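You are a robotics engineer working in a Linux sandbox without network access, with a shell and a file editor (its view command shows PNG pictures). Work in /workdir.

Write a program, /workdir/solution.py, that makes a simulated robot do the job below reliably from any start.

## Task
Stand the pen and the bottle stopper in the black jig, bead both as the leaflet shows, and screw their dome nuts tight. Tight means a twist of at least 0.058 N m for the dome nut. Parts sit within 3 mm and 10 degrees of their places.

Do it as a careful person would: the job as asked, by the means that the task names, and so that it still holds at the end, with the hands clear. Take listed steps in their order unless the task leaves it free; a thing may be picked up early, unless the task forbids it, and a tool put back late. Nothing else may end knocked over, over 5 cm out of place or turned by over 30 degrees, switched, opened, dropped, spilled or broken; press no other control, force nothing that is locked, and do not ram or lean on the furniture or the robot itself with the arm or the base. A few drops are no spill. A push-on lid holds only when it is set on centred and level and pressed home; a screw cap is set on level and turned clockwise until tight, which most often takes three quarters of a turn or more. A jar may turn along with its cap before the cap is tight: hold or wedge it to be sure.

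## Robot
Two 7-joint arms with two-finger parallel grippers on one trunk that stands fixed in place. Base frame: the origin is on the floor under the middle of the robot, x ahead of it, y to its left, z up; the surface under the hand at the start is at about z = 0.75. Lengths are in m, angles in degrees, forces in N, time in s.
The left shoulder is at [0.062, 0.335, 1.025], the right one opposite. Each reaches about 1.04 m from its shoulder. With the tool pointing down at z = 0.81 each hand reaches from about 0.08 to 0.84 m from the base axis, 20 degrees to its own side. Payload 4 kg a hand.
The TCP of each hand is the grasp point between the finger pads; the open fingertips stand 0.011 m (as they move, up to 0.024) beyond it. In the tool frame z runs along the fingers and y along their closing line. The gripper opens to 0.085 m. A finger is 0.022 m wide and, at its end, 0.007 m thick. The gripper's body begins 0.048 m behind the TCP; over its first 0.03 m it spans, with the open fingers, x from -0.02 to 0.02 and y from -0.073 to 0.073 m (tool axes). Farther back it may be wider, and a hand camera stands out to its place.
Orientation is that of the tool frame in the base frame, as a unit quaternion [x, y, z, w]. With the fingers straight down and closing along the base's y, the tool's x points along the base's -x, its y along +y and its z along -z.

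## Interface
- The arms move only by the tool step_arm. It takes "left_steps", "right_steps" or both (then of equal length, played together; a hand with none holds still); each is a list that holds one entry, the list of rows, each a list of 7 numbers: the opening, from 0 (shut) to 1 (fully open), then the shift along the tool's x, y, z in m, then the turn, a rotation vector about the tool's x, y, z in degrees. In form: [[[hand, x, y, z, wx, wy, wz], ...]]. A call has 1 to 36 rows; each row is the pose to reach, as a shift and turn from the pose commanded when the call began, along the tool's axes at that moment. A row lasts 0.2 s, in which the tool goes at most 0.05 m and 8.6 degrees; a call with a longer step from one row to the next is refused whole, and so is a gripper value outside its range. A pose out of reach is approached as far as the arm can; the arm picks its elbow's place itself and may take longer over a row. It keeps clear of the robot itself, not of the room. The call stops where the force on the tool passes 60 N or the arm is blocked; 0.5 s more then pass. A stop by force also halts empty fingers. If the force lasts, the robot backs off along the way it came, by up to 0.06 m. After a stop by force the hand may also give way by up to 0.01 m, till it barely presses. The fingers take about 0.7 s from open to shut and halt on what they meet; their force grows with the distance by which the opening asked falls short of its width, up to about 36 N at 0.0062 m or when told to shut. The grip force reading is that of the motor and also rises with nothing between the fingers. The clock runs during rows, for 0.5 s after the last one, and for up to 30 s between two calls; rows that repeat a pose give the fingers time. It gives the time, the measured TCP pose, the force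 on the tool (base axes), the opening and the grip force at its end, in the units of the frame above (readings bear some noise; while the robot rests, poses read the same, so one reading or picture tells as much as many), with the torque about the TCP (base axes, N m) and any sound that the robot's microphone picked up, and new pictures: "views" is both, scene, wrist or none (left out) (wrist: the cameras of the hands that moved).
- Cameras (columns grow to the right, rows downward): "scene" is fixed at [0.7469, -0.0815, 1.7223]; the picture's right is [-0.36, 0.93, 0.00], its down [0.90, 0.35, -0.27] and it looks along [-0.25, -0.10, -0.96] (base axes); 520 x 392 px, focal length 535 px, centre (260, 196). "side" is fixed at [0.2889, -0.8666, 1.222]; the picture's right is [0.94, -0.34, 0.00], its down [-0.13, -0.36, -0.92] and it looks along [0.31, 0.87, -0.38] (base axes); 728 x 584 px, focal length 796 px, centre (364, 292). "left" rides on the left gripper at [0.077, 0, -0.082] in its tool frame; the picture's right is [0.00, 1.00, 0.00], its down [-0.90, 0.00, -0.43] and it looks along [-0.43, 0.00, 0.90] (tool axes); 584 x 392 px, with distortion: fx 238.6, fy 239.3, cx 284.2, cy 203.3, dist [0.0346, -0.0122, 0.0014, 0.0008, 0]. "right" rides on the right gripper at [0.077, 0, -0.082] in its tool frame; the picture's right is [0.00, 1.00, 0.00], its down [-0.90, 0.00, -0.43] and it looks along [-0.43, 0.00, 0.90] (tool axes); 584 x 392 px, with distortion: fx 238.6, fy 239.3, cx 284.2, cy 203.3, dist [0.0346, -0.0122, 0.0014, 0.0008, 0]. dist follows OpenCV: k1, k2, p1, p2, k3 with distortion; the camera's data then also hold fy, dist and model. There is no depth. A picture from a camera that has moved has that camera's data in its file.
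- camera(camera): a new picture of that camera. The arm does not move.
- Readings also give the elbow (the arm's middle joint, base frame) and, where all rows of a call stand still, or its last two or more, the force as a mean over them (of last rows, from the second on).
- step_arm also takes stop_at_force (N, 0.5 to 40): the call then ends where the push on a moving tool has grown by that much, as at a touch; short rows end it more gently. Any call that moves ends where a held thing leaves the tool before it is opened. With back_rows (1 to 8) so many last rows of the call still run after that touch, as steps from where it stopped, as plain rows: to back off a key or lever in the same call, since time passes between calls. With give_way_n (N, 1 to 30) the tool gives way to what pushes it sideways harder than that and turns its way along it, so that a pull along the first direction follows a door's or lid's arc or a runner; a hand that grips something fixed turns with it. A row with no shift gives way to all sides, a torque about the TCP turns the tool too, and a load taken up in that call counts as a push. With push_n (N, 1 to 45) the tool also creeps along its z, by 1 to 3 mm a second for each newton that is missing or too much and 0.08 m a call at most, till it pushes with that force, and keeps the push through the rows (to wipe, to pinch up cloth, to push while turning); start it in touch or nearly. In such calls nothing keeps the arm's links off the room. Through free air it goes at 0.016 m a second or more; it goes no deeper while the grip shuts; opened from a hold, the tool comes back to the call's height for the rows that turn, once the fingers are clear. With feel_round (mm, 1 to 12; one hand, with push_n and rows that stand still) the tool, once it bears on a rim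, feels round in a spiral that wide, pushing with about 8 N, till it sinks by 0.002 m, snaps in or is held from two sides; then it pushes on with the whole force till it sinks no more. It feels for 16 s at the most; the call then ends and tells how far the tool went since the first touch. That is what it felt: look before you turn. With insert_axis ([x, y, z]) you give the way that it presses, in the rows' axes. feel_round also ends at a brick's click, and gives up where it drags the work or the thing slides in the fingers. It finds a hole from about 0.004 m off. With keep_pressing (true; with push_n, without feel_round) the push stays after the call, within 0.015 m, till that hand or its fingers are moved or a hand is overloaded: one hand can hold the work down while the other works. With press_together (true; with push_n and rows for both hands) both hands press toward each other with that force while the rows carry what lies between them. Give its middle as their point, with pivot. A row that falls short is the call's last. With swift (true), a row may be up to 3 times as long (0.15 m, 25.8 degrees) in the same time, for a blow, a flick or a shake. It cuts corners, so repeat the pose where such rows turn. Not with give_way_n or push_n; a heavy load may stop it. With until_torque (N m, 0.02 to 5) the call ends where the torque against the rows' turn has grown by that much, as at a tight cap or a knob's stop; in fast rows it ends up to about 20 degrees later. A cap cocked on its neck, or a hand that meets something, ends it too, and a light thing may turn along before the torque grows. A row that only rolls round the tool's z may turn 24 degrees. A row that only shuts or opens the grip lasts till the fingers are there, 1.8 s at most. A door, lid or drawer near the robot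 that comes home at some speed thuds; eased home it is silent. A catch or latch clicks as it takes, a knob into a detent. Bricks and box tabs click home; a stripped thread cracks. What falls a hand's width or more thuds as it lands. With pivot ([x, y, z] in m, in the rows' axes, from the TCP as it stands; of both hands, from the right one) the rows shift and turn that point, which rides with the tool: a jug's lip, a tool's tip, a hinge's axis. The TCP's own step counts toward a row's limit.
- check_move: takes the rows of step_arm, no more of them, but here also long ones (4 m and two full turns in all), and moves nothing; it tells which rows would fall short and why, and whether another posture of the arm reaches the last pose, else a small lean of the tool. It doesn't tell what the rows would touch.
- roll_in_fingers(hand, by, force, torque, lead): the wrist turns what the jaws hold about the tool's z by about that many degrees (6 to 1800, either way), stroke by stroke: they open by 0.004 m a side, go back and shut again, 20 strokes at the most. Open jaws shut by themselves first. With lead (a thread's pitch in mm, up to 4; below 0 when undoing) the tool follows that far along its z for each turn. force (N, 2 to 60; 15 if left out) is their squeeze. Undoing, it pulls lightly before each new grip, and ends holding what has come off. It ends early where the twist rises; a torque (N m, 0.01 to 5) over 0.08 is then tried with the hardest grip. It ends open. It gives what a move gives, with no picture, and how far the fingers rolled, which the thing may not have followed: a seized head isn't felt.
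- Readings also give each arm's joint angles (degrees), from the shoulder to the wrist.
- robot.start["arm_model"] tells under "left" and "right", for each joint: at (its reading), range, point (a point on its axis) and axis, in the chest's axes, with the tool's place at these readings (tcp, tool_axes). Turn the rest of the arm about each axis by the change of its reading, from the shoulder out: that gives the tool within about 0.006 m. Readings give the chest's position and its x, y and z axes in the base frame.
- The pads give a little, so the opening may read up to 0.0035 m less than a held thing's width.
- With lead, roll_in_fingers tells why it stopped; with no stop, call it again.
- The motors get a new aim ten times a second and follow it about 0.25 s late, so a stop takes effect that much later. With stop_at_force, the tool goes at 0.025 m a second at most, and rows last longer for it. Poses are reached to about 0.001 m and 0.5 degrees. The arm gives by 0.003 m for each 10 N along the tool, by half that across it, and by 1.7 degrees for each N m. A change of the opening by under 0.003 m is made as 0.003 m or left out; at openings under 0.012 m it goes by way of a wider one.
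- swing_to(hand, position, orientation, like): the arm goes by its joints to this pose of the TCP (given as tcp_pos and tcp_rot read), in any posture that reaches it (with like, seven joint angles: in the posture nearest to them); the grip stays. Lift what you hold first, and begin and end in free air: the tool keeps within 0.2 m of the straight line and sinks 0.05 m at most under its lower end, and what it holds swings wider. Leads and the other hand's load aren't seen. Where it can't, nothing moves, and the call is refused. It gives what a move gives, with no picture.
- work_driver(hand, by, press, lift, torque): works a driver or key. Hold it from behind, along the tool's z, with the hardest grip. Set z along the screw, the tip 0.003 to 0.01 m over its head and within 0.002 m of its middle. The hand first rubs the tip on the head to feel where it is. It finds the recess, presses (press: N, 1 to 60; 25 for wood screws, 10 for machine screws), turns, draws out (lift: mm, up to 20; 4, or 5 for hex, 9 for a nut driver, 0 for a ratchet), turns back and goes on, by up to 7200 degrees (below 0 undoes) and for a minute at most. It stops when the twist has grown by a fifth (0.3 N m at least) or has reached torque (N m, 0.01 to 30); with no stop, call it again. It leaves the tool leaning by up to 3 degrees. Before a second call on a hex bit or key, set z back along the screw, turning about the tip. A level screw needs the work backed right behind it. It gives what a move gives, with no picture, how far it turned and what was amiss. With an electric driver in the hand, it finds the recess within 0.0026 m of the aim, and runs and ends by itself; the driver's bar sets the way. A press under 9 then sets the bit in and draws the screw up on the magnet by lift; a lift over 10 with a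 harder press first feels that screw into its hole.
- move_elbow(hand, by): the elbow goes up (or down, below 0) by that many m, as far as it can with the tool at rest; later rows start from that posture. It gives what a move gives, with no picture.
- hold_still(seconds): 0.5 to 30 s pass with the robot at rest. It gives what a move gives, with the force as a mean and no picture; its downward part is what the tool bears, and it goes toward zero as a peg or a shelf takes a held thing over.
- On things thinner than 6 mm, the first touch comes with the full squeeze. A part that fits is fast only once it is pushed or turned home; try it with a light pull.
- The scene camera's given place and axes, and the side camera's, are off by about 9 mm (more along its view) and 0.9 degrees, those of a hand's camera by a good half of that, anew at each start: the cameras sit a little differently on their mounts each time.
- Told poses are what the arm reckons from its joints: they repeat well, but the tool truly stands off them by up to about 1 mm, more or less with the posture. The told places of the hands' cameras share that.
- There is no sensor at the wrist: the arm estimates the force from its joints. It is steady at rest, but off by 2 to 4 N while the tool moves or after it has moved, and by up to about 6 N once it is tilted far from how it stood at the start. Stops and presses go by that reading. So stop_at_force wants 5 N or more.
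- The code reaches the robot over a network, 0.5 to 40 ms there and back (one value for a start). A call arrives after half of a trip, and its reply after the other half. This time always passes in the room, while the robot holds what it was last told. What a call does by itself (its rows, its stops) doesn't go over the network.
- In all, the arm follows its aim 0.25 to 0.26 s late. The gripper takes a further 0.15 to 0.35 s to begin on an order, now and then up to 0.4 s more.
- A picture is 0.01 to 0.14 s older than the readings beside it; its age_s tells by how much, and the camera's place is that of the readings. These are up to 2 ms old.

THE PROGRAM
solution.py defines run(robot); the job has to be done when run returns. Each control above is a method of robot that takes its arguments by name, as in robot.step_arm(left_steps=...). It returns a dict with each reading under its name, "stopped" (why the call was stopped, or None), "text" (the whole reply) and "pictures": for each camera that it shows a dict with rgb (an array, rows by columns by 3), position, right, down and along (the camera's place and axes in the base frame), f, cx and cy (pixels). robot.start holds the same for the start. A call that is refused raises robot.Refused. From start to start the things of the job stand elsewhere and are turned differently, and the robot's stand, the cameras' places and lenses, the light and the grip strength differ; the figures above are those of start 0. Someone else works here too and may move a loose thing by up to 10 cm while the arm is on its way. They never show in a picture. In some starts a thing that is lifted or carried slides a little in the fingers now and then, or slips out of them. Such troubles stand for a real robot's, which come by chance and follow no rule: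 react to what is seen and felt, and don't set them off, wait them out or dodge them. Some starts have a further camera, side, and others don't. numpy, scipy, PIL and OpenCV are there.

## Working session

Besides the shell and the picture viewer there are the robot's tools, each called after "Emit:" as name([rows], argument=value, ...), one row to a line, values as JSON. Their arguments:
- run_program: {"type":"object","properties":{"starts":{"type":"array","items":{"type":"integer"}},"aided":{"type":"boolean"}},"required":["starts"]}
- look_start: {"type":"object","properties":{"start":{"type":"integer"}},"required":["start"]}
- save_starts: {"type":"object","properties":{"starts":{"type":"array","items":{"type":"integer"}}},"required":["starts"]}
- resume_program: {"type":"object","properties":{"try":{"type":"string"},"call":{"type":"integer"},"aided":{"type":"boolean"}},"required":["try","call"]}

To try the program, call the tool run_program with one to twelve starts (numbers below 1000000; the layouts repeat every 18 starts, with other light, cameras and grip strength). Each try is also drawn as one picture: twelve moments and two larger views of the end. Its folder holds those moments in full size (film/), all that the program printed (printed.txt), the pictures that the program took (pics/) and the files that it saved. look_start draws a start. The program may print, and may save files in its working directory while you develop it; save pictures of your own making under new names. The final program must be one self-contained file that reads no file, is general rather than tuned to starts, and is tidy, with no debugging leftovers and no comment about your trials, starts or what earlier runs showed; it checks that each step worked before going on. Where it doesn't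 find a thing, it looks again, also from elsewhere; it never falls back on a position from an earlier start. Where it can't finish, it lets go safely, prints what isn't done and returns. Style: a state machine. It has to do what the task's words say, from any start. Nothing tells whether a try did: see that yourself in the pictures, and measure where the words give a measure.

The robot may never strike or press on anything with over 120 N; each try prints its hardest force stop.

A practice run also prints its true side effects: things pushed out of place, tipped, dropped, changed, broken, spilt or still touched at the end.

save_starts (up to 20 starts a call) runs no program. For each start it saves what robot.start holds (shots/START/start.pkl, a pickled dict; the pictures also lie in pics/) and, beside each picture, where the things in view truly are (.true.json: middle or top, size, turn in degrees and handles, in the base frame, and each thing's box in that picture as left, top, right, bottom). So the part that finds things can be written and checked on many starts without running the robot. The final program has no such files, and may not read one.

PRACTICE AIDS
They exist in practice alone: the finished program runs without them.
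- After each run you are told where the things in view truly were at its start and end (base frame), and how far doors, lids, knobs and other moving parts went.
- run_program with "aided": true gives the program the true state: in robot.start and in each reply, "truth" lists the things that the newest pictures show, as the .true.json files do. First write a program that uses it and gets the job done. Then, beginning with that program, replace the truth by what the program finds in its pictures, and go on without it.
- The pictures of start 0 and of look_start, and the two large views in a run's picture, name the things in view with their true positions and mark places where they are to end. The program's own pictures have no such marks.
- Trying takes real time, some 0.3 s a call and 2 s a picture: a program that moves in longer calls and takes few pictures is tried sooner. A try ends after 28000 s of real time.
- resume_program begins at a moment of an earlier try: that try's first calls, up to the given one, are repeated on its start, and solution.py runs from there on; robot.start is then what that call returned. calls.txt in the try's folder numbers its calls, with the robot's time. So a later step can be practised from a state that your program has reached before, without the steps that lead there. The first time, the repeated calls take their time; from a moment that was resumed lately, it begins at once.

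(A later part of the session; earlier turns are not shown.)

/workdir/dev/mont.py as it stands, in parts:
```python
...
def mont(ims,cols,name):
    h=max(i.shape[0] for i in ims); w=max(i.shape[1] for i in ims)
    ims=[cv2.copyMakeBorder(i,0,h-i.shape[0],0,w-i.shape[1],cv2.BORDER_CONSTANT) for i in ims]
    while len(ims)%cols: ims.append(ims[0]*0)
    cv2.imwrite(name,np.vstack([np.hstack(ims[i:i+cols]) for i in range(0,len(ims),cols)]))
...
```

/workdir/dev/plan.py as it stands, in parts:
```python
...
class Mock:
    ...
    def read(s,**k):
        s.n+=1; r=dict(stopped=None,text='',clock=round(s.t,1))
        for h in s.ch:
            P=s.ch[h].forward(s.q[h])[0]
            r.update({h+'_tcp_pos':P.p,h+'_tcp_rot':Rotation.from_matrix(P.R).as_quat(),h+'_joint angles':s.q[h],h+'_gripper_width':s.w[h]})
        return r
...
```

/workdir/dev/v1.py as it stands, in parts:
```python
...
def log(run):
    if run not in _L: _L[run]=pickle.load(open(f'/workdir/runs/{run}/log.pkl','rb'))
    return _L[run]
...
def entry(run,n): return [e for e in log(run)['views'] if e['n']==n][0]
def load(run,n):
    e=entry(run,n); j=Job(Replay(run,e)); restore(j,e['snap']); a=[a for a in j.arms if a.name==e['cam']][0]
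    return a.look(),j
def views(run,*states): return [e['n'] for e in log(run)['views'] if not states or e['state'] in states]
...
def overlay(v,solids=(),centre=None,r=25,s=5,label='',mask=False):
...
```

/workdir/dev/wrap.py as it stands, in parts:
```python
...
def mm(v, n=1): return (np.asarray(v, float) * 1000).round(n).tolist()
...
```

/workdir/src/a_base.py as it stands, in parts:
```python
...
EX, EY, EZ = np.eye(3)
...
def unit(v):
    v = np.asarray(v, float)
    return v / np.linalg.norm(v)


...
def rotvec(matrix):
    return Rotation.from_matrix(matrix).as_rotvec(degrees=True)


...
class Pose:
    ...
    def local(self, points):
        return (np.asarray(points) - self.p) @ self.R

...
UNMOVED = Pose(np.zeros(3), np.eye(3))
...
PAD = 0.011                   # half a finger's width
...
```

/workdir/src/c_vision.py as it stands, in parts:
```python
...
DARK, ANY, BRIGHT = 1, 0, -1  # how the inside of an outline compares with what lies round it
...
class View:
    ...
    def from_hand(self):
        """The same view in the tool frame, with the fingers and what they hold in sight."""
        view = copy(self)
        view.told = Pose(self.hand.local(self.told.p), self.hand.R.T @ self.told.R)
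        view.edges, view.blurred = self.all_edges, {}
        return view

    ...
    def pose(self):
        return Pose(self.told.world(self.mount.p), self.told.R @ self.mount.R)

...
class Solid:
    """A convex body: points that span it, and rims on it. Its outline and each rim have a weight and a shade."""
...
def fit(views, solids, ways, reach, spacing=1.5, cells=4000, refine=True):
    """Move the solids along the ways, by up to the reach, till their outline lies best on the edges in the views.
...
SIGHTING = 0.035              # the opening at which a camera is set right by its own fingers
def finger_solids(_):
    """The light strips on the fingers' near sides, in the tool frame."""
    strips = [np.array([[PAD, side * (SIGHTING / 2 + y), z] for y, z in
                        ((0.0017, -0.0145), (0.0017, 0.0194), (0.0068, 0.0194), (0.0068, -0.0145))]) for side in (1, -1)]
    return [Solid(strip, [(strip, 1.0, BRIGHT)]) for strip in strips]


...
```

```bash
cd /workdir; sed -n 300,600p src/d_job.py; cat dev/wrap.py; cat dev/v1.py; cat dev/build.sh; cat dev/ed.py; cat dev/t17.py
```

```text
        ways = stand_ways if grasp.held.kind in LEAFLET else thread_ways
        return ways(self.bench, grasp.arm, grasp.held, self.post)

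    def plan_grasp(self, things, arms):
        """The best grasp of one of these parts that leads on to its place."""
        options = []
        for thing, arm in product(things, arms):
            errand = np.linalg.norm(flat(thing.base - arm.chain.shoulder)) + 0.3 * np.linalg.norm(flat(thing.base - self.post.place))
            for cost, pose in grasp_poses(arm, thing, self.bench.ground(thing.middle)):
                grasp = Grasp(arm, pose, thing.inside(pose))
                if min(map(arm.chain.slack, (pose, grasp.lifted))) > 0:
                    gap = self.bench.clearance(trace(grasp.path[:-2], 0.02), grasp.opening, [thing])
                    cost += 0.2 * sum(other.arm is arm and other.pose.near(pose, 0.02, 10) for other in self.failed)
                    options.append((cost + errand + 0.05 * arm.waiting, gap + 0.004 * (thing.kind in LEAFLET), grasp))
        grasps = ranked(options)
        for in_one_posture, grasp in product((True, False), grasps):
            if grasp.arm.postures(grasp.path):
                for path in ranked(self.ways(grasp)):
                    if grasp.arm.postures(grasp.path * in_one_posture + path):
                        return replace(grasp, onward=path * in_one_posture)
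        raise Trouble(f"there is no way to take the {things[0].kind}")

    def locate(self):
        """Look at the part from close by, and see that it is still where it was."""
        bench, grasp, arm, former = self.bench, self.grasp, self.grasp.arm, self.grasp.thing
        arm.partner.retire()
        arm.opening = grasp.opening
        arm.travel(grasp.path[:2], grasp.path[2:] + grasp.onward)
        views = [arm.look()]
        if former.kind in BEADS:
            self.note_beads(views[0])
            things = [thing for thing in bench.loose if thing.kind == former.kind]
        else:
            arm.move(grasp.hovers[1])
            views.append(arm.look())
            thing = refine_long(views, former, [EX, EY, EZ], [EZ, unit(np.cross(former.axis, EZ))], 0.006)
            things = [thing] if thing.score > 1.2 else []
            bench.loose = [other for other in bench.loose if other.kind != former.kind] + things
        things = [thing for thing in things if np.linalg.norm(thing.middle - former.middle) < 0.006]
        if not things:
            self.looks += 1
            if self.looks % 3 == 0:
                raise Trouble(f"the {former.kind} isn't where it was")
            return State.CHOOSE if any(thing.kind == former.kind for thing in bench.loose) else State.SURVEY
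        self.grasp = self.plan_grasp(things, [arm])
        return State.PICK if self.grasp.pose.near(grasp.pose, 0.02, 16) else State.LOCATE

    def check_load(self):
        arm, held = self.grasp.arm, self.grasp.held
        if not -0.0045 < arm.width - held.shape.width < 0.002:
            self.loaded = arm.width > 0.003
            raise Trouble(f"the fingers don't hold the {held.kind}")

    def pick(self):
        grasp, arm = self.grasp, self.grasp.arm
        arm.settle(grasp.lifted)
        if arm.feel(grasp.pose) and arm.pose.p[2] - grasp.pose.p[2] > 0.002:
            raise Trouble(f"something is in the way of the fingers at the {grasp.held.kind}")
        arm.grip(0)
        self.loaded = True
        self.check_load()
        self.bench.loose = [thing for thing in self.bench.loose if np.linalg.norm(thing.middle - grasp.thing.middle) > MM]
        arm.move(grasp.lifted, step=0.01)
        return State.THREAD if grasp.held.kind in BEADS else State.STAND

    def release(self):
        self.grasp.arm.grip(self.grasp.opening - 0.003)
        self.loaded = False

    # ------------------------------------------------------------ standing the pen and the stopper

    def watch(self, arm):
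        """A view from an arm that is set by the jig in it."""
        view, score = registered(arm.look(), self.bench)
        if score < 0.9:
            raise Trouble("the jig is not to be seen")
        return view

    def stand(self):
        """Stand the held part in its socket while the other hand watches from the side."""
        post, grasp, arm, watcher = self.post, self.grasp, self.grasp.arm, self.grasp.arm.partner
        path = first_way(arm, self.ways(grasp), "the socket")
        arm.travel(path[:1], path[1:])
        self.check_load()
        watcher.opening = STROKE
        watcher.travel(first_way(watcher, watch_ways(self.bench, watcher, post, path[1]), "watch the socket"))
        over = self.aim(path[1])
        try:
            self.insert(arm, post, grasp.held)
        except Trouble:
            arm.glide([arm.pose.raised_to(over.p[2])], 0.004, stop_at_force=10)
            raise
        self.release()
        post.stands = True
        return State.SEAT

    def aim(self, over):
        """Bring the held part upright over its socket, by what the other hand sees of it."""
        post, grasp, arm = self.post, self.grasp, self.grasp.arm
        arm.settle(over)
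        for _ in range(4):
            self.check_load()
            hand = arm.pose
            seen = refine_long([self.watch(arm.partner)], grasp.held.outside(hand), hand.R.T[::2], [hand.R[:, 1]], 0.012)
            if seen.score < 1.0:
                raise Trouble(f"the {post.name} is not to be seen in the fingers")
            grasp.held = seen.inside(hand)
            over = Pose.putting(grasp.held.base, at(post.place, post.socket.top + 0.008), align(seen.axis, EZ) @ hand.R)
            arm.settle(over)
            if np.linalg.norm(flat(seen.base - post.place)) < 0.002 and angle_between(seen.axis, EZ) < 3:
                return over
        raise Trouble(f"the {post.name} doesn't come to hang straight")

    def seat(self):
        """See that the part that was let go stands at its full depth; else take it once more and press it home."""
        post, grasp, arm = self.post, self.grasp, self.grasp.arm
        for _ in range(3):
            inserted = arm.pose
            arm.move(inserted.moved(-inserted.R[:, 2] * 0.06))
            view = self.watch(arm.partner)
            part = find_post([view], post)
            proud = proudness(view, part)
            if part.score < 1.2:
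                post.stands = False
                raise Trouble(f"the {post.name} doesn't stand")
            if proud < 0.0018:
                break
            arm.settle(inserted.moved(EZ * proud))
            arm.grip(0)
            self.insert(arm, post, part.moved(EZ * proud).inside(arm.pose))
            self.release()
        arm.partner.retire()
        return State.CHOOSE

    @staticmethod
    def insert(arm, post, held):
        """Lower a part into its socket, as deep as the fingers may go, and feel it past any catch."""
        socket, start = post.socket, arm.pose
        fingers = start.world([CORNER, CORNER * (-1, 1, 1)])[:, 2].min()
        way = min(start.world(held.base)[2] - socket.foot + 0.001, fingers - socket.top - 0.0015)
        if arm.feel(start.moved(-EZ * way), 12):
            for _ in range(4):
                before = arm.pose.p[2]
                arm.play([np.zeros(6)] * 3, push_n=10, feel_round=2, insert_axis=(-EZ @ arm.pose.R).tolist())
                if before - arm.pose.p[2] < 0.0007:
                    break
        if start.p[2] - arm.pose.p[2] < way - 0.005:
            raise Trouble(f"the {post.name} doesn't go into its socket")

    # ------------------------------------------------------------ beading

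    def sight_post(self, arm, path):
        """Look at the post from the path's two sights; gives the views and the place of the rod's tip."""
        arm.travel(path[:2], path[2:])
        views = [arm.look()]
        arm.move(path[2], step=0.025)
        views.append(arm.look())
        part = find_post(views, self.post)
        if part.score < 1.2:
            raise Trouble(f"the {self.post.name} is not to be seen in its socket")
        return views, at(part.base + part.axis * part.shape.length, self.post.tip)

    def thread(self):
        """Put the held bead or nut on the rod."""
        post, grasp, arm, kind = self.post, self.grasp, self.grasp.arm, self.grasp.held.kind
        views, tip = self.sight_post(arm, first_way(arm, self.ways(grasp), "the rod"))
        self.check_load()
        seen = find_held(views, grasp.held)
        held = grasp.held.moved(seen.middle - grasp.held.middle)
        over = Pose.putting(held.base, tip, arm.pose.R)
        least, most = (0.0015, 0.0055) if kind == "nut" else (0.004, 0.007)
        for miss in [np.zeros(3), *(turn(EZ, angle) @ unit(flat(over.R[:, 0])) * 0.0028 for angle in (0, 180, 60, 240, 120, 300))]:
            arm.settle(over.moved(miss + EZ * 0.005))
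            touched = arm.feel(over.moved(miss - EZ * most))
            self.check_load()
            if over.p[2] - arm.pose.p[2] > least and (touched or kind != "nut"):
                break
            arm.move(arm.pose.raised_to(over.p[2] + 0.005))
        else:
            raise Trouble(f"the {kind} doesn't go on the rod")
        if kind == "nut":
            self.start_nut(arm, held)
        else:
            self.lower_bead(arm, post, held)
        self.release()
        post.beads.append(kind)
        arm.move(arm.pose.raised_to(over.p[2] + 0.025))
        return State.CHOOSE

    @staticmethod
    def start_nut(arm, held):
        """Give the nut a little of a turn, so that the thread holds it."""
        pose = arm.pose.moved(-EZ * 0.0005)
        arm.move(*(Pose.putting(held.base, pose.world(held.base), turn(EZ, -angle) @ pose.R) for angle in range(6, 49, 6)))

    @staticmethod
    def lower_bead(arm, post, held):
        """Slide the bead down the rod till it is felt to rest on the one below."""
        foot, point = arm.pose.world(held.base), at(post.place, post.socket.foot)
        seat = arm.pose.moved((point - foot) * (foot[2] - post.seat) / (foot[2] - point[2]))
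        if seat.p[2] + 0.004 < arm.pose.p[2] and not arm.glide([seat.moved(EZ * 0.003)], 0.005, stop_at_force=8):
            return
        if not arm.feel(seat.moved(-EZ * 0.005)):
            raise Trouble(f"the {held.kind} finds nothing to rest on")

    # ------------------------------------------------------------ tightening

    def tighten(self):
        """Hold the standing part with one hand and roll its nut tight with the other."""
        bench, post = self.bench, self.post
        turner = min(self.arms, key=lambda arm: np.linalg.norm(flat(post.place - arm.chain.shoulder)))
        holder = turner.partner
        turner.retire()
        above, behind, hold = first_way(holder, hold_ways(bench, holder, post), f"hold the {post.name}")
        holder.opening = opening_for(post.name) + 0.005
        holder.travel([above, behind], [hold])
        self.watch(holder)
        try:
            holder.move(hold.moved(-hold.R[:, 2] * 0.02))
            holder.feel(hold)
            if abs(holder.grip(post.socket.squeeze) - SHAPES[post.name].width) > 0.005:
                raise Trouble(f"the fingers don't hold the {post.name}")
            self.roll_nut(turner, post)
        finally:
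            holder.grip(opening_for(post.name) + 0.005)
            holder.move(behind)
        holder.look()
        post.tight = True
        return State.CHOOSE

    def roll_nut(self, arm, post):
        path = first_way(arm, turn_ways(arm, post), "the nut")
        arm.opening = opening_for("nut")
        _, tip = self.sight_post(arm, path)
        over, near, grip = (pose.moved(flat(tip - post.place)) for pose in path[3:])
        try:
            arm.settle(over, near, grip)
            if abs(arm.grip(NUT.width - 0.0035) - NUT.width) > 0.002:
                raise Trouble("the fingers don't hold the nut")
            stops = 0
            for _ in range(8):
                stops += "twist" in self.link.call("roll_in_fingers", hand=arm.name, by=1200, force=20,
                                                   torque=TIGHT, lead=PITCH)["text"]
                if stops == 3:
                    return
            raise Trouble("the nut doesn't get tight")
        finally:
            arm.grip(opening_for("nut"))
            arm.move(near, over)
            arm.retire()

    # ------------------------------------------------------------ setbacks and the end

    def put_back(self):
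        """Set what is held down where it was taken."""
        grasp, arm = self.grasp, self.grasp.arm
        if not arm.pose.near(grasp.pose, 0.03, 5):
            arm.travel([arm.high(grasp.lifted), grasp.lifted], [grasp.pose])
        arm.feel(grasp.pose)
        self.release()

    def recover(self):
        """Come clear of the work, and start over with empty hands and a fresh look."""
        if self.loaded:
            self.grasp.arm.partner.retire()
            self.loaded = self.grasp.arm.width > 0.003
        if self.loaded:
            self.put_back()
        return State.SURVEY if self.bench.tray else State.ORIENT

    def finish(self):
        for clear in [self.put_back] * self.loaded + [arm.retire for arm in self.arms]:
            try:
                clear()
            except Trouble as trouble:
                print(f"finish: {trouble}")
        for post in self.bench.posts.values():
            if post.tight:
                print(f"The {post.name} is beaded and its nut is tight.")
            else:
                print(f"Not done at the {post.name}: {', '.join(post.missing + ['tightening'])}.")
        return State.DONE


def run(robot):
    Job(robot).run()


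# ================= development wrapper
import pickle, time, sys, os
np.set_printoptions(suppress=True, linewidth=200)
def mm(v, n=1): return (np.asarray(v, float) * 1000).round(n).tolist()
class Spy:
    def __init__(s, robot):
        s.r = robot; s.start = robot.start; s.Refused = robot.Refused; s.n = 0; s.truth = robot.start.get('truth') or []; s.calls = []; s.views = []; s.state = ''; s.job = None; s.marks = []
    def __getattr__(s, c):
        def f(**a):
            s.n += 1
            try: r = getattr(s.r, c)(**a)
            except s.Refused as e: print('   ! refused', s.n, c, str(e)[:100]); raise
            if r.get('truth'): s.truth = r['truth']
            s.calls.append((s.n, s.state, c, a, {k: v for k, v in r.items() if k not in ('pictures', 'arm_model')}))
            x = ' | '.join(l for l in r['text'].split('\n') if l and not l.startswith(('clock', 'left_', 'right_', 'chest', 'left joints', 'right joints')))
            if c != 'camera' and x and 'changed by as much' not in x: print('   !', s.n, r.get('clock'), x[:170])
            if c == 'camera':
                j = s.job; arm = [m for m in j.arms if m.name == a['camera']]; p = dict(r['pictures'][a['camera']])
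                p['rgb'] = cv2.imencode('.png', p['rgb'])[1]
                s.views.append(dict(n=s.n, state=s.state, cam=a['camera'], pic=p, truth=r.get('truth'), mount=arm and (arm[0].mount.p, arm[0].mount.R), snap=snap(j),
                                    read={k: v for k, v in j.link.readings.items() if k not in ('pictures', 'arm_model', 'truth')}))
            return r
        return f
    def near(s, kind, p):
        c = [t for t in s.truth if kind in t['name'].split()]
        return min(c, key=lambda t: np.linalg.norm(np.array(t['centre']) - p), default=None)
    def err(s, th):
        t = s.near(th.kind, th.middle)
        return '' if t is None else f"err {mm(th.middle - t['centre'])} tilt {t['tilt']}"
def plain(o):
    if isinstance(o, Arm): return ('#Arm', o.name)
    if isinstance(o, (Pose, Thing, Post, Bench, Grasp)): return ('#' + type(o).__name__, {k: plain(v) for k, v in o.__dict__.items()})
    if isinstance(o, dict): return {k: plain(v) for k, v in o.items()}
    if isinstance(o, list): return [plain(v) for v in o]
    return o
def unplain(o, job):
    if isinstance(o, tuple) and o and isinstance(o[0], str) and o[0][0] == '#':
        if o[0] == '#Arm': return [a for a in job.arms if a.name == o[1]][0]
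        c = globals()[o[0][1:]]; x = Bench() if c is Bench else object.__new__(c); x.__dict__.update({k: unplain(v, job) for k, v in o[1].items()}); return x
    if isinstance(o, dict): return {k: unplain(v, job) for k, v in o.items()}
    if isinstance(o, list): return [unplain(v, job) for v in o]
    return o
def snap(j):
    return dict(bench=plain(j.bench), post=j.post and j.post.name, arms=[(plain(a.mount), a.opening) for a in j.arms],
                rest={k: plain(v) for k, v in j.__dict__.items() if k not in ('link', 'bench', 'arms', 'post', 'troubles')}, troubles=dict(j.troubles))
def restore(j, d):
    j.bench.__dict__.update(unplain(d['bench'], j).__dict__); j.post = j.bench.posts.get(d['post']); j.troubles = Counter(d['troubles'])
    for a, (m, o) in zip(j.arms, d['arms']): a.mount, a.opening = unplain(m, j), o
    j.__dict__.update({k: unplain(v, j) for k, v in d['rest'].items()})
NOTES = []
def watch(name, show):
    f = globals()[name]
    def g(*a, **k):
        r = f(*a, **k)
        try:
            x = show(r, *a, **k)
            if x: NOTES.append(x)
        except Exception as e: NOTES.append(f'{name}?{e!r}')
        return r
    globals()[name] = g
def run(robot):
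    spy = Spy(robot); job = spy.job = Job(spy); state = State.ORIENT
    watch('find_tray', lambda r, v: f'tray {mm(r[0].p[:2],0)} {bearing(r[0].R[:,0]):.1f} s{r[1]:.1f}')
    watch('calibrate', lambda r, *a: f'cal {mm(r[0].p)} {rotvec(r[0].R).round(2).tolist()} n{r[1]}')
    watch('find_jig', lambda r, v, b, *a: f'jig {mm((r[0].p - (b.jig.p if b.jig else 0))[:2])} {bearing(r[0].R[:,0]):.1f} s{r[1]:.1f}')
    watch('registered', lambda r, v, b: f'reg {mm(r[0].told.p - v.told.p)} s{r[1]:.1f}')
    watch('find_post', lambda r, v, p: f'post tip {mm((r.base + r.axis * r.shape.length - p.place)[:2])} s{r.score:.1f} {spy.err(r)}')
    watch('find_held', lambda r, v, t: f'held {mm(r.middle - t.middle)} t{angle_between(r.axis, t.axis):.0f} s{r.score:.1f} {spy.err(r.outside(v[-1].hand))}')
    watch('refine_long', lambda r, v, t, *a: spy.state != 'survey' and f'long {mm(barrel(r) - barrel(t))} t{angle_between(r.axis, t.axis):.1f} s{r.score:.1f} {spy.err(r)}')
    watch('proudness', lambda r, *a: f'proud {r * 1000:.1f}')
    feel = Arm.feel
    def felt(arm, pose, force=6):
        r = feel(arm, pose, force); NOTES.append(f'feel {"T" if r else "f"}{(arm.pose.p[2] - pose.p[2]) * 1000:.1f}'); return r
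    Arm.feel = felt
    base = 0
    if RESUME:
        m = [m for m in pickle.load(open(f'/workdir/runs/{RESUME[0]}/log.pkl', 'rb'))['marks'] if m[0] == RESUME[1]][-1]
        restore(job, m[2]); state = State(m[1]); spy.n = base = m[0]
    def save(): pickle.dump(dict(views=spy.views, calls=spy.calls, marks=spy.marks), open('log.pkl', 'wb'))
    try:
        while state is not State.DONE:
            spy.state = state.value; n = spy.n; t = time.process_time(); spy.marks.append((n, state.value, snap(job)))
            new = job.advance(state); x = ''
            if state is State.SURVEY: x = ' '.join(f"{t.kind[:4]}{'' if t.upright else '~'}:{t.score:.1f}" + (f"({np.linalg.norm(t.middle - spy.near(t.kind, t.middle)['centre']) * 1000:.0f})" if spy.near(t.kind, t.middle) else '') for t in job.bench.loose)
            if state is State.CHOOSE and new is State.LOCATE: x = f'== {job.post.name} {job.grasp.held.kind} {job.grasp.arm.name} {mm(job.grasp.thing.middle, 0)}'
            if state is State.LOCATE and new is State.PICK: x = f's{job.grasp.held.score:.1f} {spy.err(job.grasp.thing)}'
            if state is State.PICK: x = f'w {job.grasp.arm.width}'
            print(n, round(job.link.readings['clock']), state.value, x, ' | '.join(NOTES), f'({time.process_time() - t:.0f}s)'); NOTES.clear(); sys.stdout.flush()
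            state = new
            if STOP(job, state): break
    finally:
        save()
RESUME = None
STOP = lambda job, state: False
import pickle,sys,time; sys.path.insert(0,'/workdir/dev')
from mont import *
for f in ('a_base','b_arm','c_vision','d_job'): exec(open(f'/workdir/src/{f}.py').read())
_w=open('/workdir/dev/wrap.py').read(); exec(_w[:_w.index('NOTES = []')])
_L={}
def log(run):
    if run not in _L: _L[run]=pickle.load(open(f'/workdir/runs/{run}/log.pkl','rb'))
    return _L[run]
class Replay:
    def __init__(s,run,e):
        n=int(run.split('start')[1]); s.start=dict(pickle.load(open(f'/workdir/shots/{n%18}/start.pkl','rb'))); s.start.update(e['read']); s.e=e
    def camera(s,camera): return dict(pictures={camera:dict(s.e['pic'],rgb=cv2.imdecode(s.e['pic']['rgb'],1))})
def entry(run,n): return [e for e in log(run)['views'] if e['n']==n][0]
def load(run,n):
    e=entry(run,n); j=Job(Replay(run,e)); restore(j,e['snap']); a=[a for a in j.arms if a.name==e['cam']][0]
    return a.look(),j
def views(run,*states): return [e['n'] for e in log(run)['views'] if not states or e['state'] in states]
def truth(run,n,kind,p=None):
    c=[t for t in entry(run,n)['truth'] or [] if kind in t['name'].split()]
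    return min(c,key=lambda t:0 if p is None else np.linalg.norm(np.array(t['centre'])-p),default=None)
def overlay(v,solids=(),centre=None,r=25,s=5,label='',mask=False):
    im=np.clip(v.colour[:,:,::-1],0,255).astype(np.uint8).copy()
    if mask: im[cv2.morphologyEx(v.free,cv2.MORPH_GRADIENT,np.ones((2,2)))>0]=(255,0,255)
    if centre is None: x0=y0=0
    else:
        u,w=v.project(centre); x0=int(np.clip(u-r,0,im.shape[1]-2*r)); y0=int(np.clip(w-r,0,im.shape[0]-2*r)); im=im[y0:y0+2*r,x0:x0+2*r]
    im=up(im,s)
    for S in solids:
        P,W=outline(v,S)
        for (a,b),w in zip(v.project(P),W):
            c=(int((a-x0+0.5)*s),int((b-y0+0.5)*s))
            if abs(c[0])<1e4 and abs(c[1])<1e4: cv2.rectangle(im,(c[0]-(s>3),c[1]-(s>3)),c,(0,255,0) if not w[2:].any() else (0,0,255),-1)
    cv2.putText(im,label,(3,14),0,0.45,(0,0,0),3); cv2.putText(im,label,(3,14),0,0.45,(255,255,255),1)
    return im
def calls(run,a,b):
    for n,st,c,ar,r in log(run)['calls']:
        if a<=n<=b and c!='camera':
            h='left' if 'left_steps' in ar or ar.get('hand')=='left' else 'right'
            print(n,st,c,h[0],{k:v for k,v in ar.items() if k in('stop_at_force','push_n')},r['clock'],r[h+'_tcp_pos'],r[h+'_ft_force'],r[h+'_gripper_width'],(r['stopped'] or '')[:60])
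#!/bin/bash
# build.sh final | dev [extra python lines]
cd /workdir
cat src/a_base.py src/b_arm.py src/c_vision.py src/d_job.py > solution.py
if [ "$1" = dev ]; then cat dev/wrap.py >> solution.py; shift; for l in "$@"; do echo "$l" >> solution.py; done; fi
python -m py_compile solution.py && wc -l solution.py
def sub(f,*pairs):
    p=f'/workdir/src/{f}.py'; s=open(p).read()
    for a,b in zip(pairs[::2],pairs[1::2]):
        assert s.count(a)==1,(s.count(a),a)
        s=s.replace(a,b)
    open(p,'w').write(s)
def between(f,a,b,new):
    p=f'/workdir/src/{f}.py'; s=open(p).read(); assert s.count(a)==1,(s.count(a),a)
    i=s.index(a); j=s.index(b,i+1) if b else len(s)
    open(p,'w').write(s[:i]+new+s[j:])
exec(open('/workdir/dev/v1.py').read())
run='019_start2'; ims=[]
for n in views(run,'orient')[1:]:
    v,j=load(run,n); T=Pose(np.array([.592,-.07,0]),np.eye(3)); B=find_beads(v,T)
    ims.append(overlay(v,[part_solids(v,t) for t in B],s=1,label=f'{n} {entry(run,n)["cam"]}'))
    print(n,[(t.kind,round(float(t.score),1),mm((t.middle-truth(run,n,t.kind,t.middle)['centre'])[:2],0)) for t in B])
mont(ims,3,'/workdir/v/a.png')
```

```bash
cd /workdir; cat > dev/t18.py <<'E'
exec(open('/workdir/dev/v1.py').read())
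ims=[]
for run in ('019_start2','019_start17','018_start4','018_start17'):
    ns=views(run,'orient'); print(run,[(n,entry(run,n)['cam']) for n in ns])
    for cam in ('left','right'):
        vs=[load(run,n)[0] for n in ns if entry(run,n)['cam']==cam][-3:]
        for v in vs: v.mount=UNMOVED
        near=[v.from_hand() for v in vs]
        line=unit(-near[0].pose.p); sight=np.array([np.cross(EY,line),EY,line]).T
        shift,sc=fit(near,finger_solids,sight.T,(0.013,0.013,0.028),cells=12000)
        print(' ',cam,mm(shift),round(float(sc),2),entry(run,ns[-1])['read'][cam+'_gripper_width'])
        S=[Solid(s.cloud+sight@shift,[(s.cloud+sight@shift,1,BRIGHT)]) for s in finger_solids(0)]
        ims.append(overlay(near[1],[S],centre=np.zeros(3),r=75,s=3,label=run+cam))
mont(ims,4,'/workdir/v/a.png')
E
python dev/t18.py
```

```text
019_start2 [(10, 'left'), (12, 'left'), (14, 'left'), (16, 'left'), (19, 'right'), (21, 'right'), (23, 'right')]
  left [5.9, 0.1, 7.1] 2.77 0.0347
  right [0.8, 4.6, 22.4] 2.19 0.0353
019_start17 [(10, 'left'), (12, 'left'), (14, 'left'), (16, 'left'), (19, 'right'), (21, 'right'), (23, 'right')]
  left [3.4, -0.1, 4.1] 2.65 0.0352
  right [0.9, -1.8, -1.6] 3.02 0.0352
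018_start4 [(10, 'left'), (12, 'left'), (14, 'left'), (16, 'left'), (19, 'right'), (21, 'right'), (23, 'right')]
  left [-1.5, -0.7, 5.1] 2.83 0.0352
  right [5.1, 2.6, 5.8] 2.74 0.0356
018_start17 [(10, 'left'), (12, 'left'), (14, 'left'), (16, 'left'), (19, 'right'), (21, 'right'), (23, 'right')]
  left [3.6, -0.3, 4.0] 3.36 0.0352
  right [0.9, -1.7, -1.6] 3.14 0.0352
```

View /workdir/v/a.png

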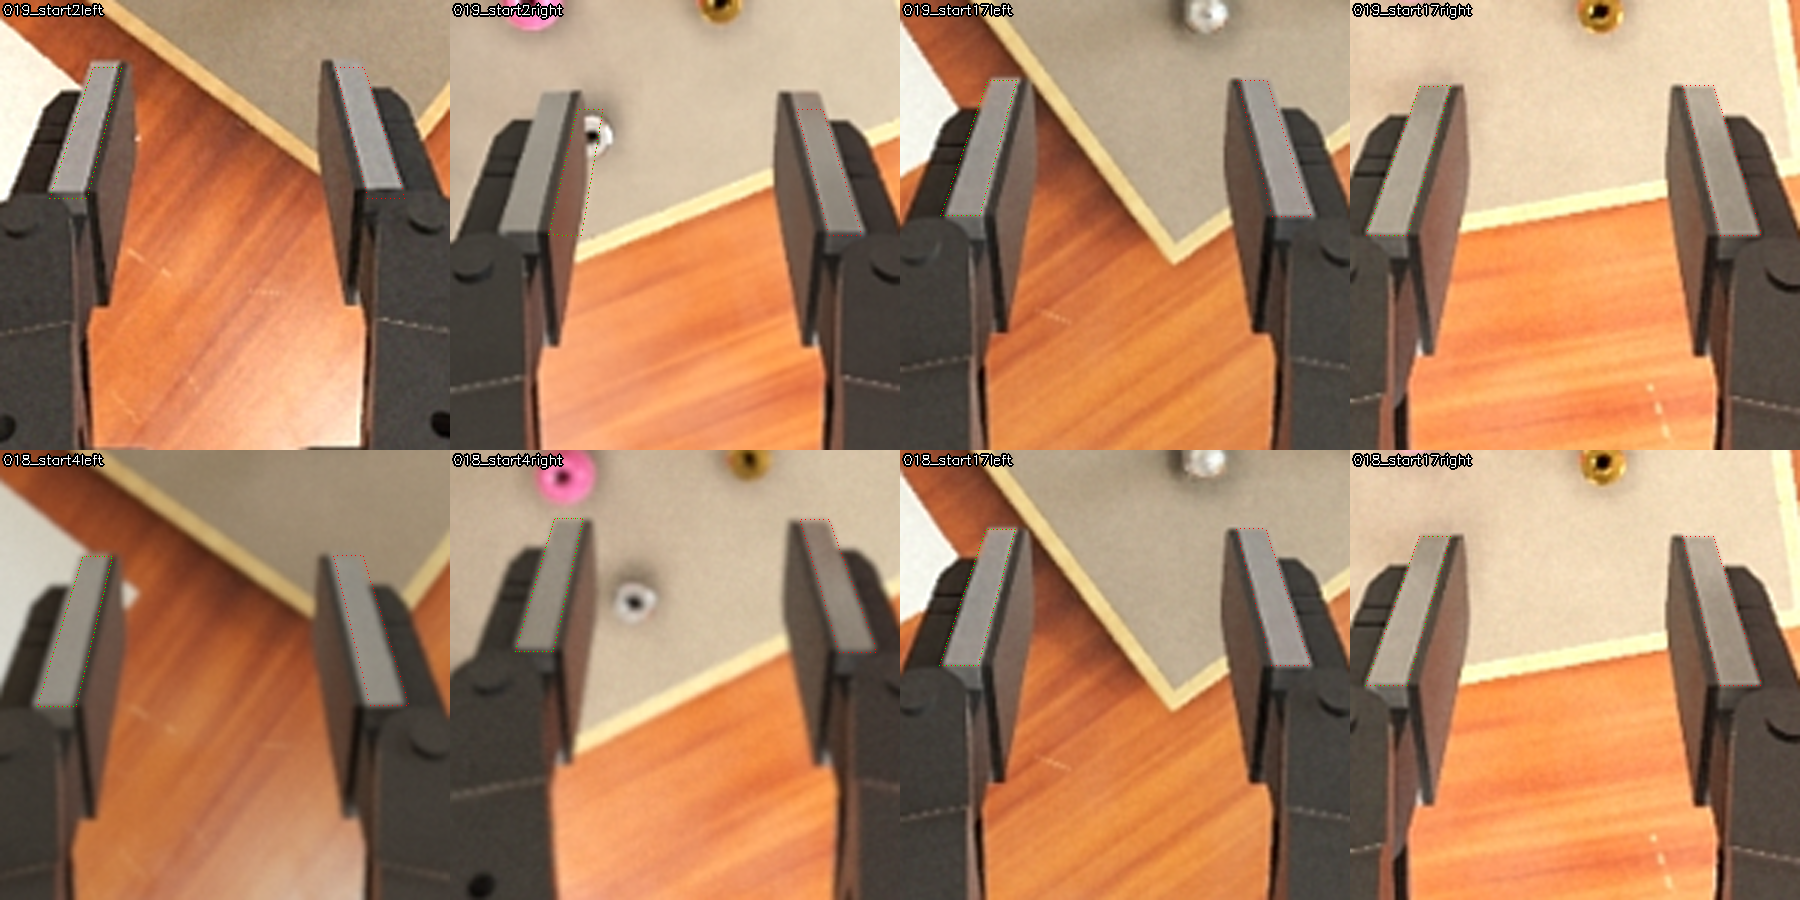

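```bash
cd /workdir; cat > dev/t18.py <<'E'
exec(open('/workdir/dev/v1.py').read())
def finger_solids(view, shift=np.zeros(3)):
    solids = []
    for side in (1, -1):
        def face(x, near, far):
            return shift+np.array([[x, side * (SIGHTING / 2 + y), z] for y, z in ((near, -0.0145), (near, 0.0194), (far, 0.0194), (far, -0.0145))])
        strip, pad = face(PAD, 0.0017, 0.0068), face(PAD, 0, 0.0017)
        solids.append(Solid(np.vstack([face(PAD, 0, 0.0068), face(-PAD, 0, 0.0068)]), [(strip, 0.7, BRIGHT), (pad, 0.7, DARK)]))
    return solids
ims=[]
for run in ('019_start2','019_start17','018_start4'):
    ns=views(run,'orient'); print(run,[(n,entry(run,n)['cam']) for n in ns])
    for cam in ('left','right'):
        vs=[load(run,n)[0] for n in ns if entry(run,n)['cam']==cam][-3:]
        for v in vs: v.mount=UNMOVED
        near=[v.from_hand() for v in vs]
        line=unit(-near[0].pose.p); sight=np.array([np.cross(EY,line),EY,line]).T
        shift,sc=fit(near,finger_solids,sight.T,(0.013,0.013,0.028),cells=12000)
        print(' ',cam,mm(shift),round(float(sc),2),entry(run,ns[-1])['read'][cam+'_gripper_width'])
        ims.append(overlay(near[0],[finger_solids(0,sight@shift)],centre=np.zeros(3)+sight@shift,r=68,s=5,label=run+cam))
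mont(ims,3,'/workdir/v/a.png')
E
python dev/t18.py
```

```text
019_start2 [(10, 'left'), (12, 'left'), (14, 'left'), (16, 'left'), (19, 'right'), (21, 'right'), (23, 'right')]
  left [6.0, 0.2, 7.1] 2.33 0.0347
  right [1.1, 0.7, 5.6] 2.96 0.0353
019_start17 [(10, 'left'), (12, 'left'), (14, 'left'), (16, 'left'), (19, 'right'), (21, 'right'), (23, 'right')]
  left [3.6, -0.2, 4.2] 2.21 0.0352
  right [1.2, -1.7, -1.5] 2.64 0.0352
018_start4 [(10, 'left'), (12, 'left'), (14, 'left'), (16, 'left'), (19, 'right'), (21, 'right'), (23, 'right')]
  left [-1.4, -0.7, 5.3] 2.24 0.0352
  right [5.1, 2.6, 5.6] 2.44 0.0356
```

View /workdir/v/a.png

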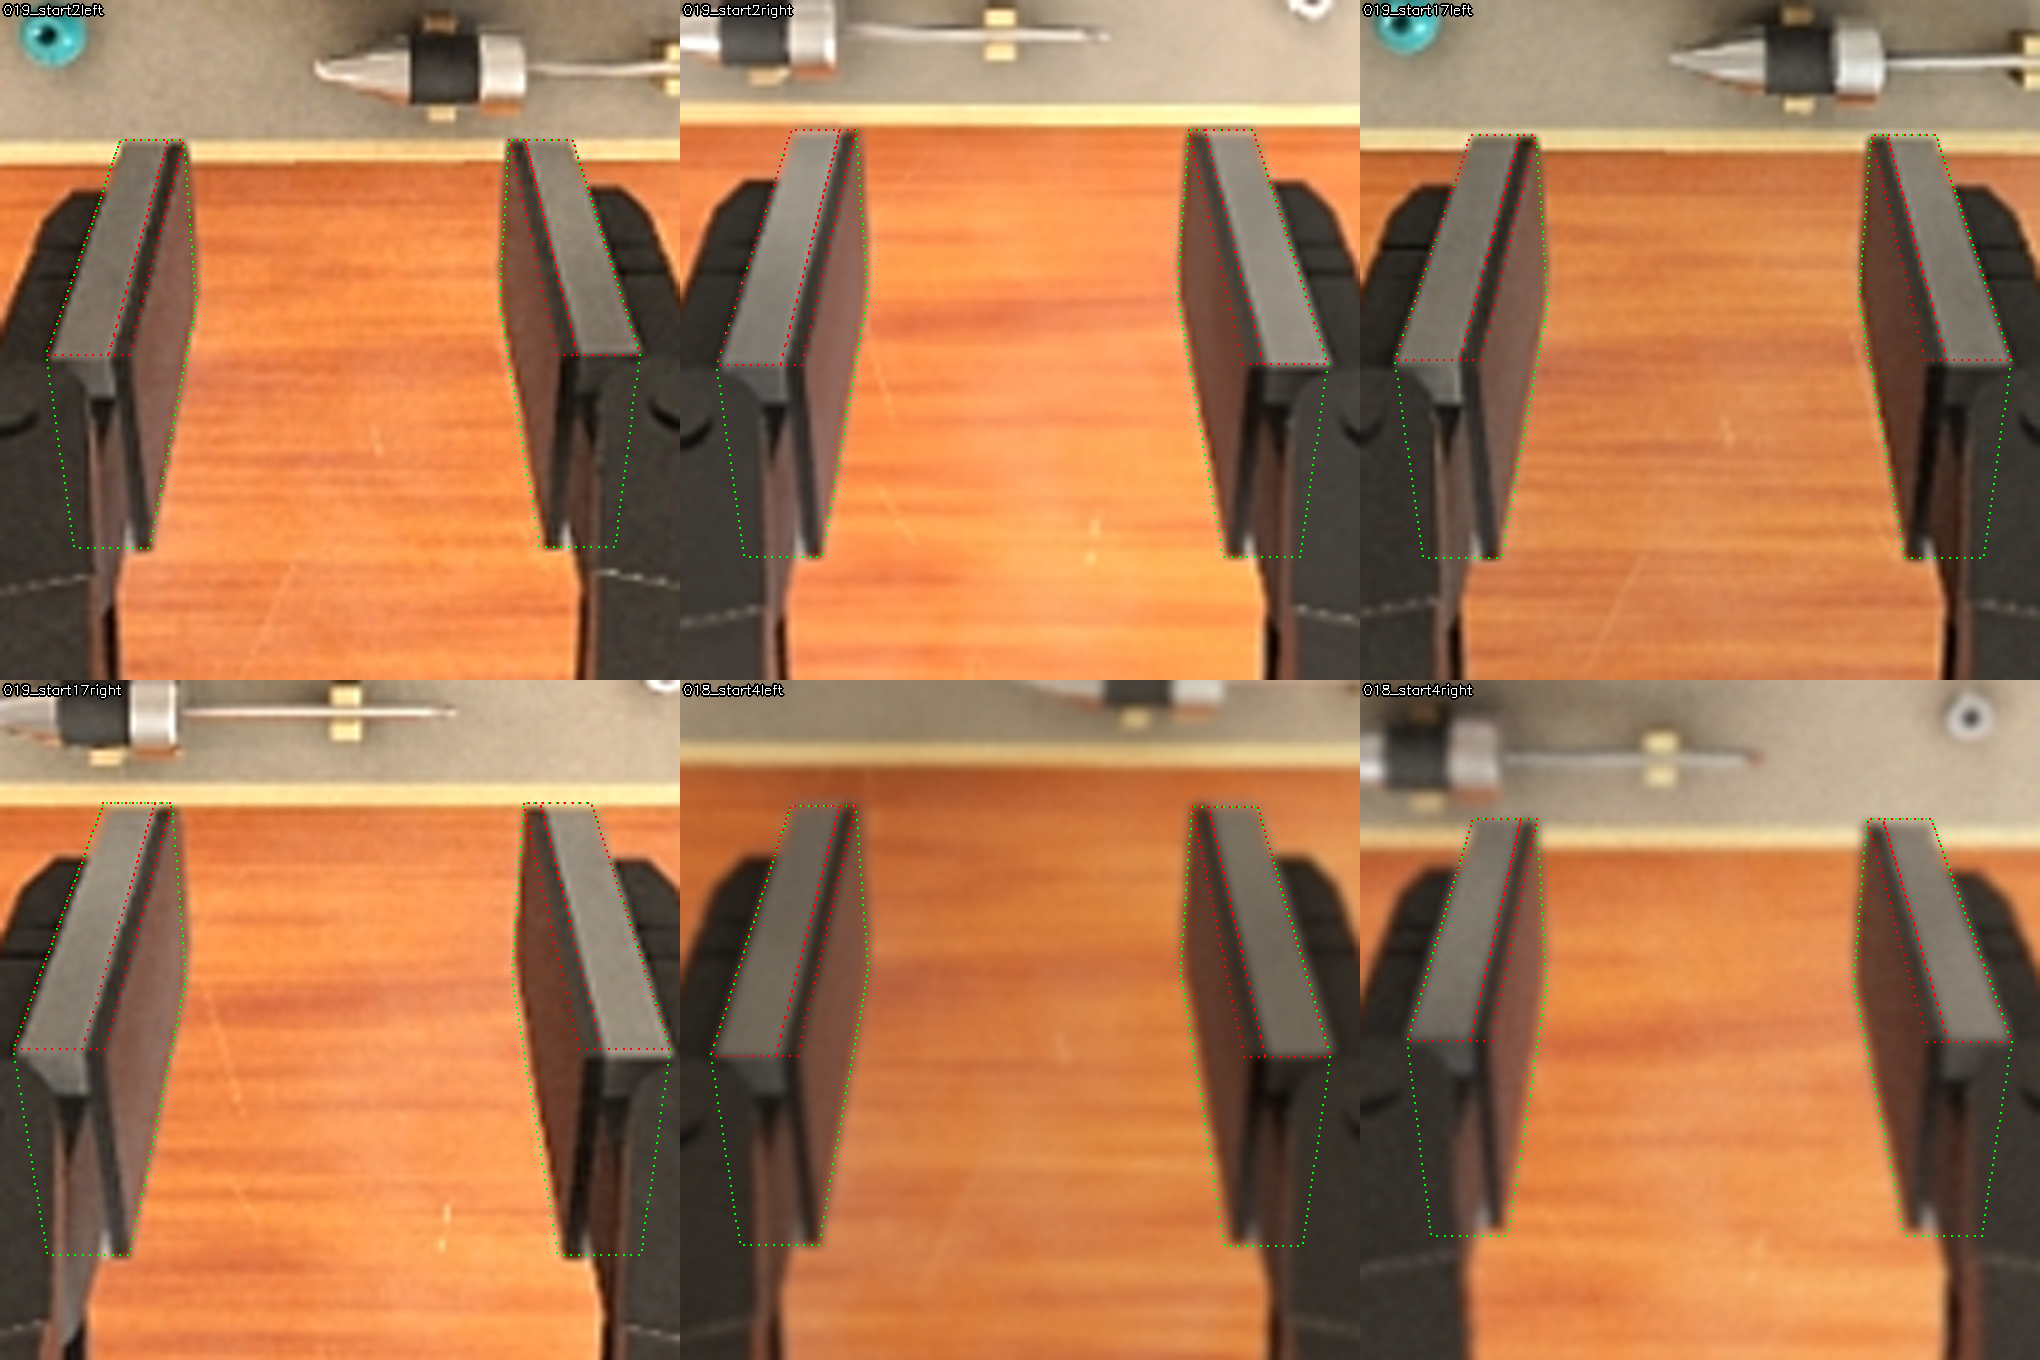

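```bash
cd /workdir; cat > dev/t19.py <<'E'
exec(open('/workdir/dev/v1.py').read())
for run in ('019_start2','019_start17'):
  out=[]
  for e in log(run)['views']:
    r=e['read'];c=e['cam'];H=Pose(np.array(r[c+'_tcp_pos']),Rotation.from_quat(r[c+'_tcp_rot']).as_matrix())
    R=np.array([e['pic'][k] for k in('right','down','along')]).T
    out.append(f"{e['n']}{c[0]}{mm(H.local(e['pic']['position'])-[.077,0,-.082])}{rotvec(H.R.T@R).round(1).tolist()}")
  print(' '.join(out[:30]))
print(e['pic'].keys(), e['pic']['position'], e['pic']['along'], r[c+'_tcp_pos'], r[c+'_tcp_rot'])
E
python dev/t19.py
```

```text
10l[0.0, 1.1, 0.0][-20.0, -19.9, 88.4] 12l[-0.0, 1.4, 0.2][-20.0, -20.0, 88.5] 14l[1.1, 0.7, 0.6][-20.0, -19.9, 88.4] 16l[-0.3, 1.3, 0.0][-19.9, -19.9, 88.5] 19r[-0.3, 0.7, 0.0][-19.9, -19.9, 88.4] 21r[0.4, 0.4, 0.1][-20.0, -20.0, 88.3] 23r[-0.6, 0.6, -0.0][-20.0, -20.0, 88.5] 25r[0.2, 0.3, -0.0][-20.0, -20.0, 88.4] 28l[-0.3, 1.2, -0.1][-20.0, -19.9, 88.4] 32r[-0.1, 0.3, -0.0][-20.0, -20.0, 88.4] 34r[-0.6, 0.1, -0.5][-20.0, -20.0, 88.5] 36r[-0.7, 0.4, -0.3][-20.0, -20.0, 88.4] 38r[-0.3, 0.0, -0.1][-20.0, -19.9, 88.3] 50l[0.8, -0.2, 1.9][-20.1, -20.0, 88.4] 53l[0.8, -0.2, 1.9][-20.1, -20.0, 88.4] 58l[0.8, -0.2, 1.9][-20.1, -20.0, 88.4] 63l[0.4, 1.2, 0.1][-20.1, -19.9, 88.4] 67r[-0.3, 0.3, -0.2][-20.1, -20.0, 88.3] 69r[0.0, 0.5, -0.3][-20.0, -20.0, 88.4] 75l[-0.5, 1.3, 0.2][-20.1, -20.0, 88.4] 77l[-0.1, 0.9, 0.3][-20.1, -20.0, 88.3] 80r[0.3, 0.4, 0.1][-20.0, -19.9, 88.4]
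10l[-1.1, 0.0, 0.0][-19.9, -20.1, 88.4] 12l[-1.2, -0.1, -0.2][-19.9, -20.0, 88.4] 14l[-0.9, 0.5, -0.1][-19.9, -20.0, 88.4] 16l[-0.8, -0.6, -0.0][-19.9, -19.9, 88.4] 19r[-0.5, -0.0, -0.3][-19.9, -20.0, 88.4] 21r[-0.4, -0.5, -0.1][-20.0, -20.0, 88.4] 23r[-0.2, -0.7, 0.0][-19.9, -19.9, 88.4] 25r[-0.2, 0.1, -0.1][-19.9, -20.1, 88.5] 28l[-1.0, -0.0, -0.3][-19.9, -20.0, 88.4] 33r[0.3, -0.2, -0.1][-20.1, -20.0, 88.5] 35r[-0.1, -0.6, 0.2][-19.9, -19.9, 88.3] 37r[0.5, -0.4, 0.2][-19.9, -19.9, 88.4] 39r[0.1, -0.6, 0.1][-19.9, -19.8, 88.4] 50l[0.4, 1.0, -0.2][-20.0, -20.1, 88.5] 53l[0.4, 1.0, -0.2][-20.0, -20.1, 88.5] 59l[0.4, 1.0, -0.2][-20.0, -20.1, 88.5] 64r[0.2, -0.5, 0.1][-20.0, -19.9, 88.4] 66r[0.3, -0.3, 0.1][-20.0, -19.9, 88.4] 77l[0.3, 0.8, -0.3][-20.1, -20.1, 88.4] 93l[-1.0, 0.6, -0.1][-20.0, -20.1, 88.4] 96r[-0.4, -0.2, -0.1][-19.9, -20.0, 88.5] 98r[-0.4, -0.1, 0.1][-19.9, -20.0, 88.4] 105r[-0.3, -0.5, -0.5][-19.9, -20.0, 88.4] 107r[-0.1, -0.3, 0.2][-19.9, -20.0, 88.3] 115r[-0.3, -0.5, -0.2][-19.8, -20.0, 88.4] 122r[-0.9, -0.4, 0.3][-19.9, -20.0, 88.4] 124r[-0.5, -0.4, -0.1][-19.9, -19.9, 88.4] 133r[-0.4, -0.3, -0.0][-20.0, -20.0, 88.4] 139r[-0.1, -0.4, 0.5][-19.8, -20.0, 88.4] 141r[-0.8, -0.7, -0.4][-19.9, -20.1, 88.4]
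dict_keys(['position', 'right', 'down', 'along', 'f', 'cx', 'cy', 'fy', 'dist', 'model', 'age_s', 'rgb']) [0.7449 0.1447 1.0885] [-0.2166  0.0719 -0.9736] [0.6906, 0.1626, 0.9922] [0.981, -0.16, 0.106, 0.018]
```

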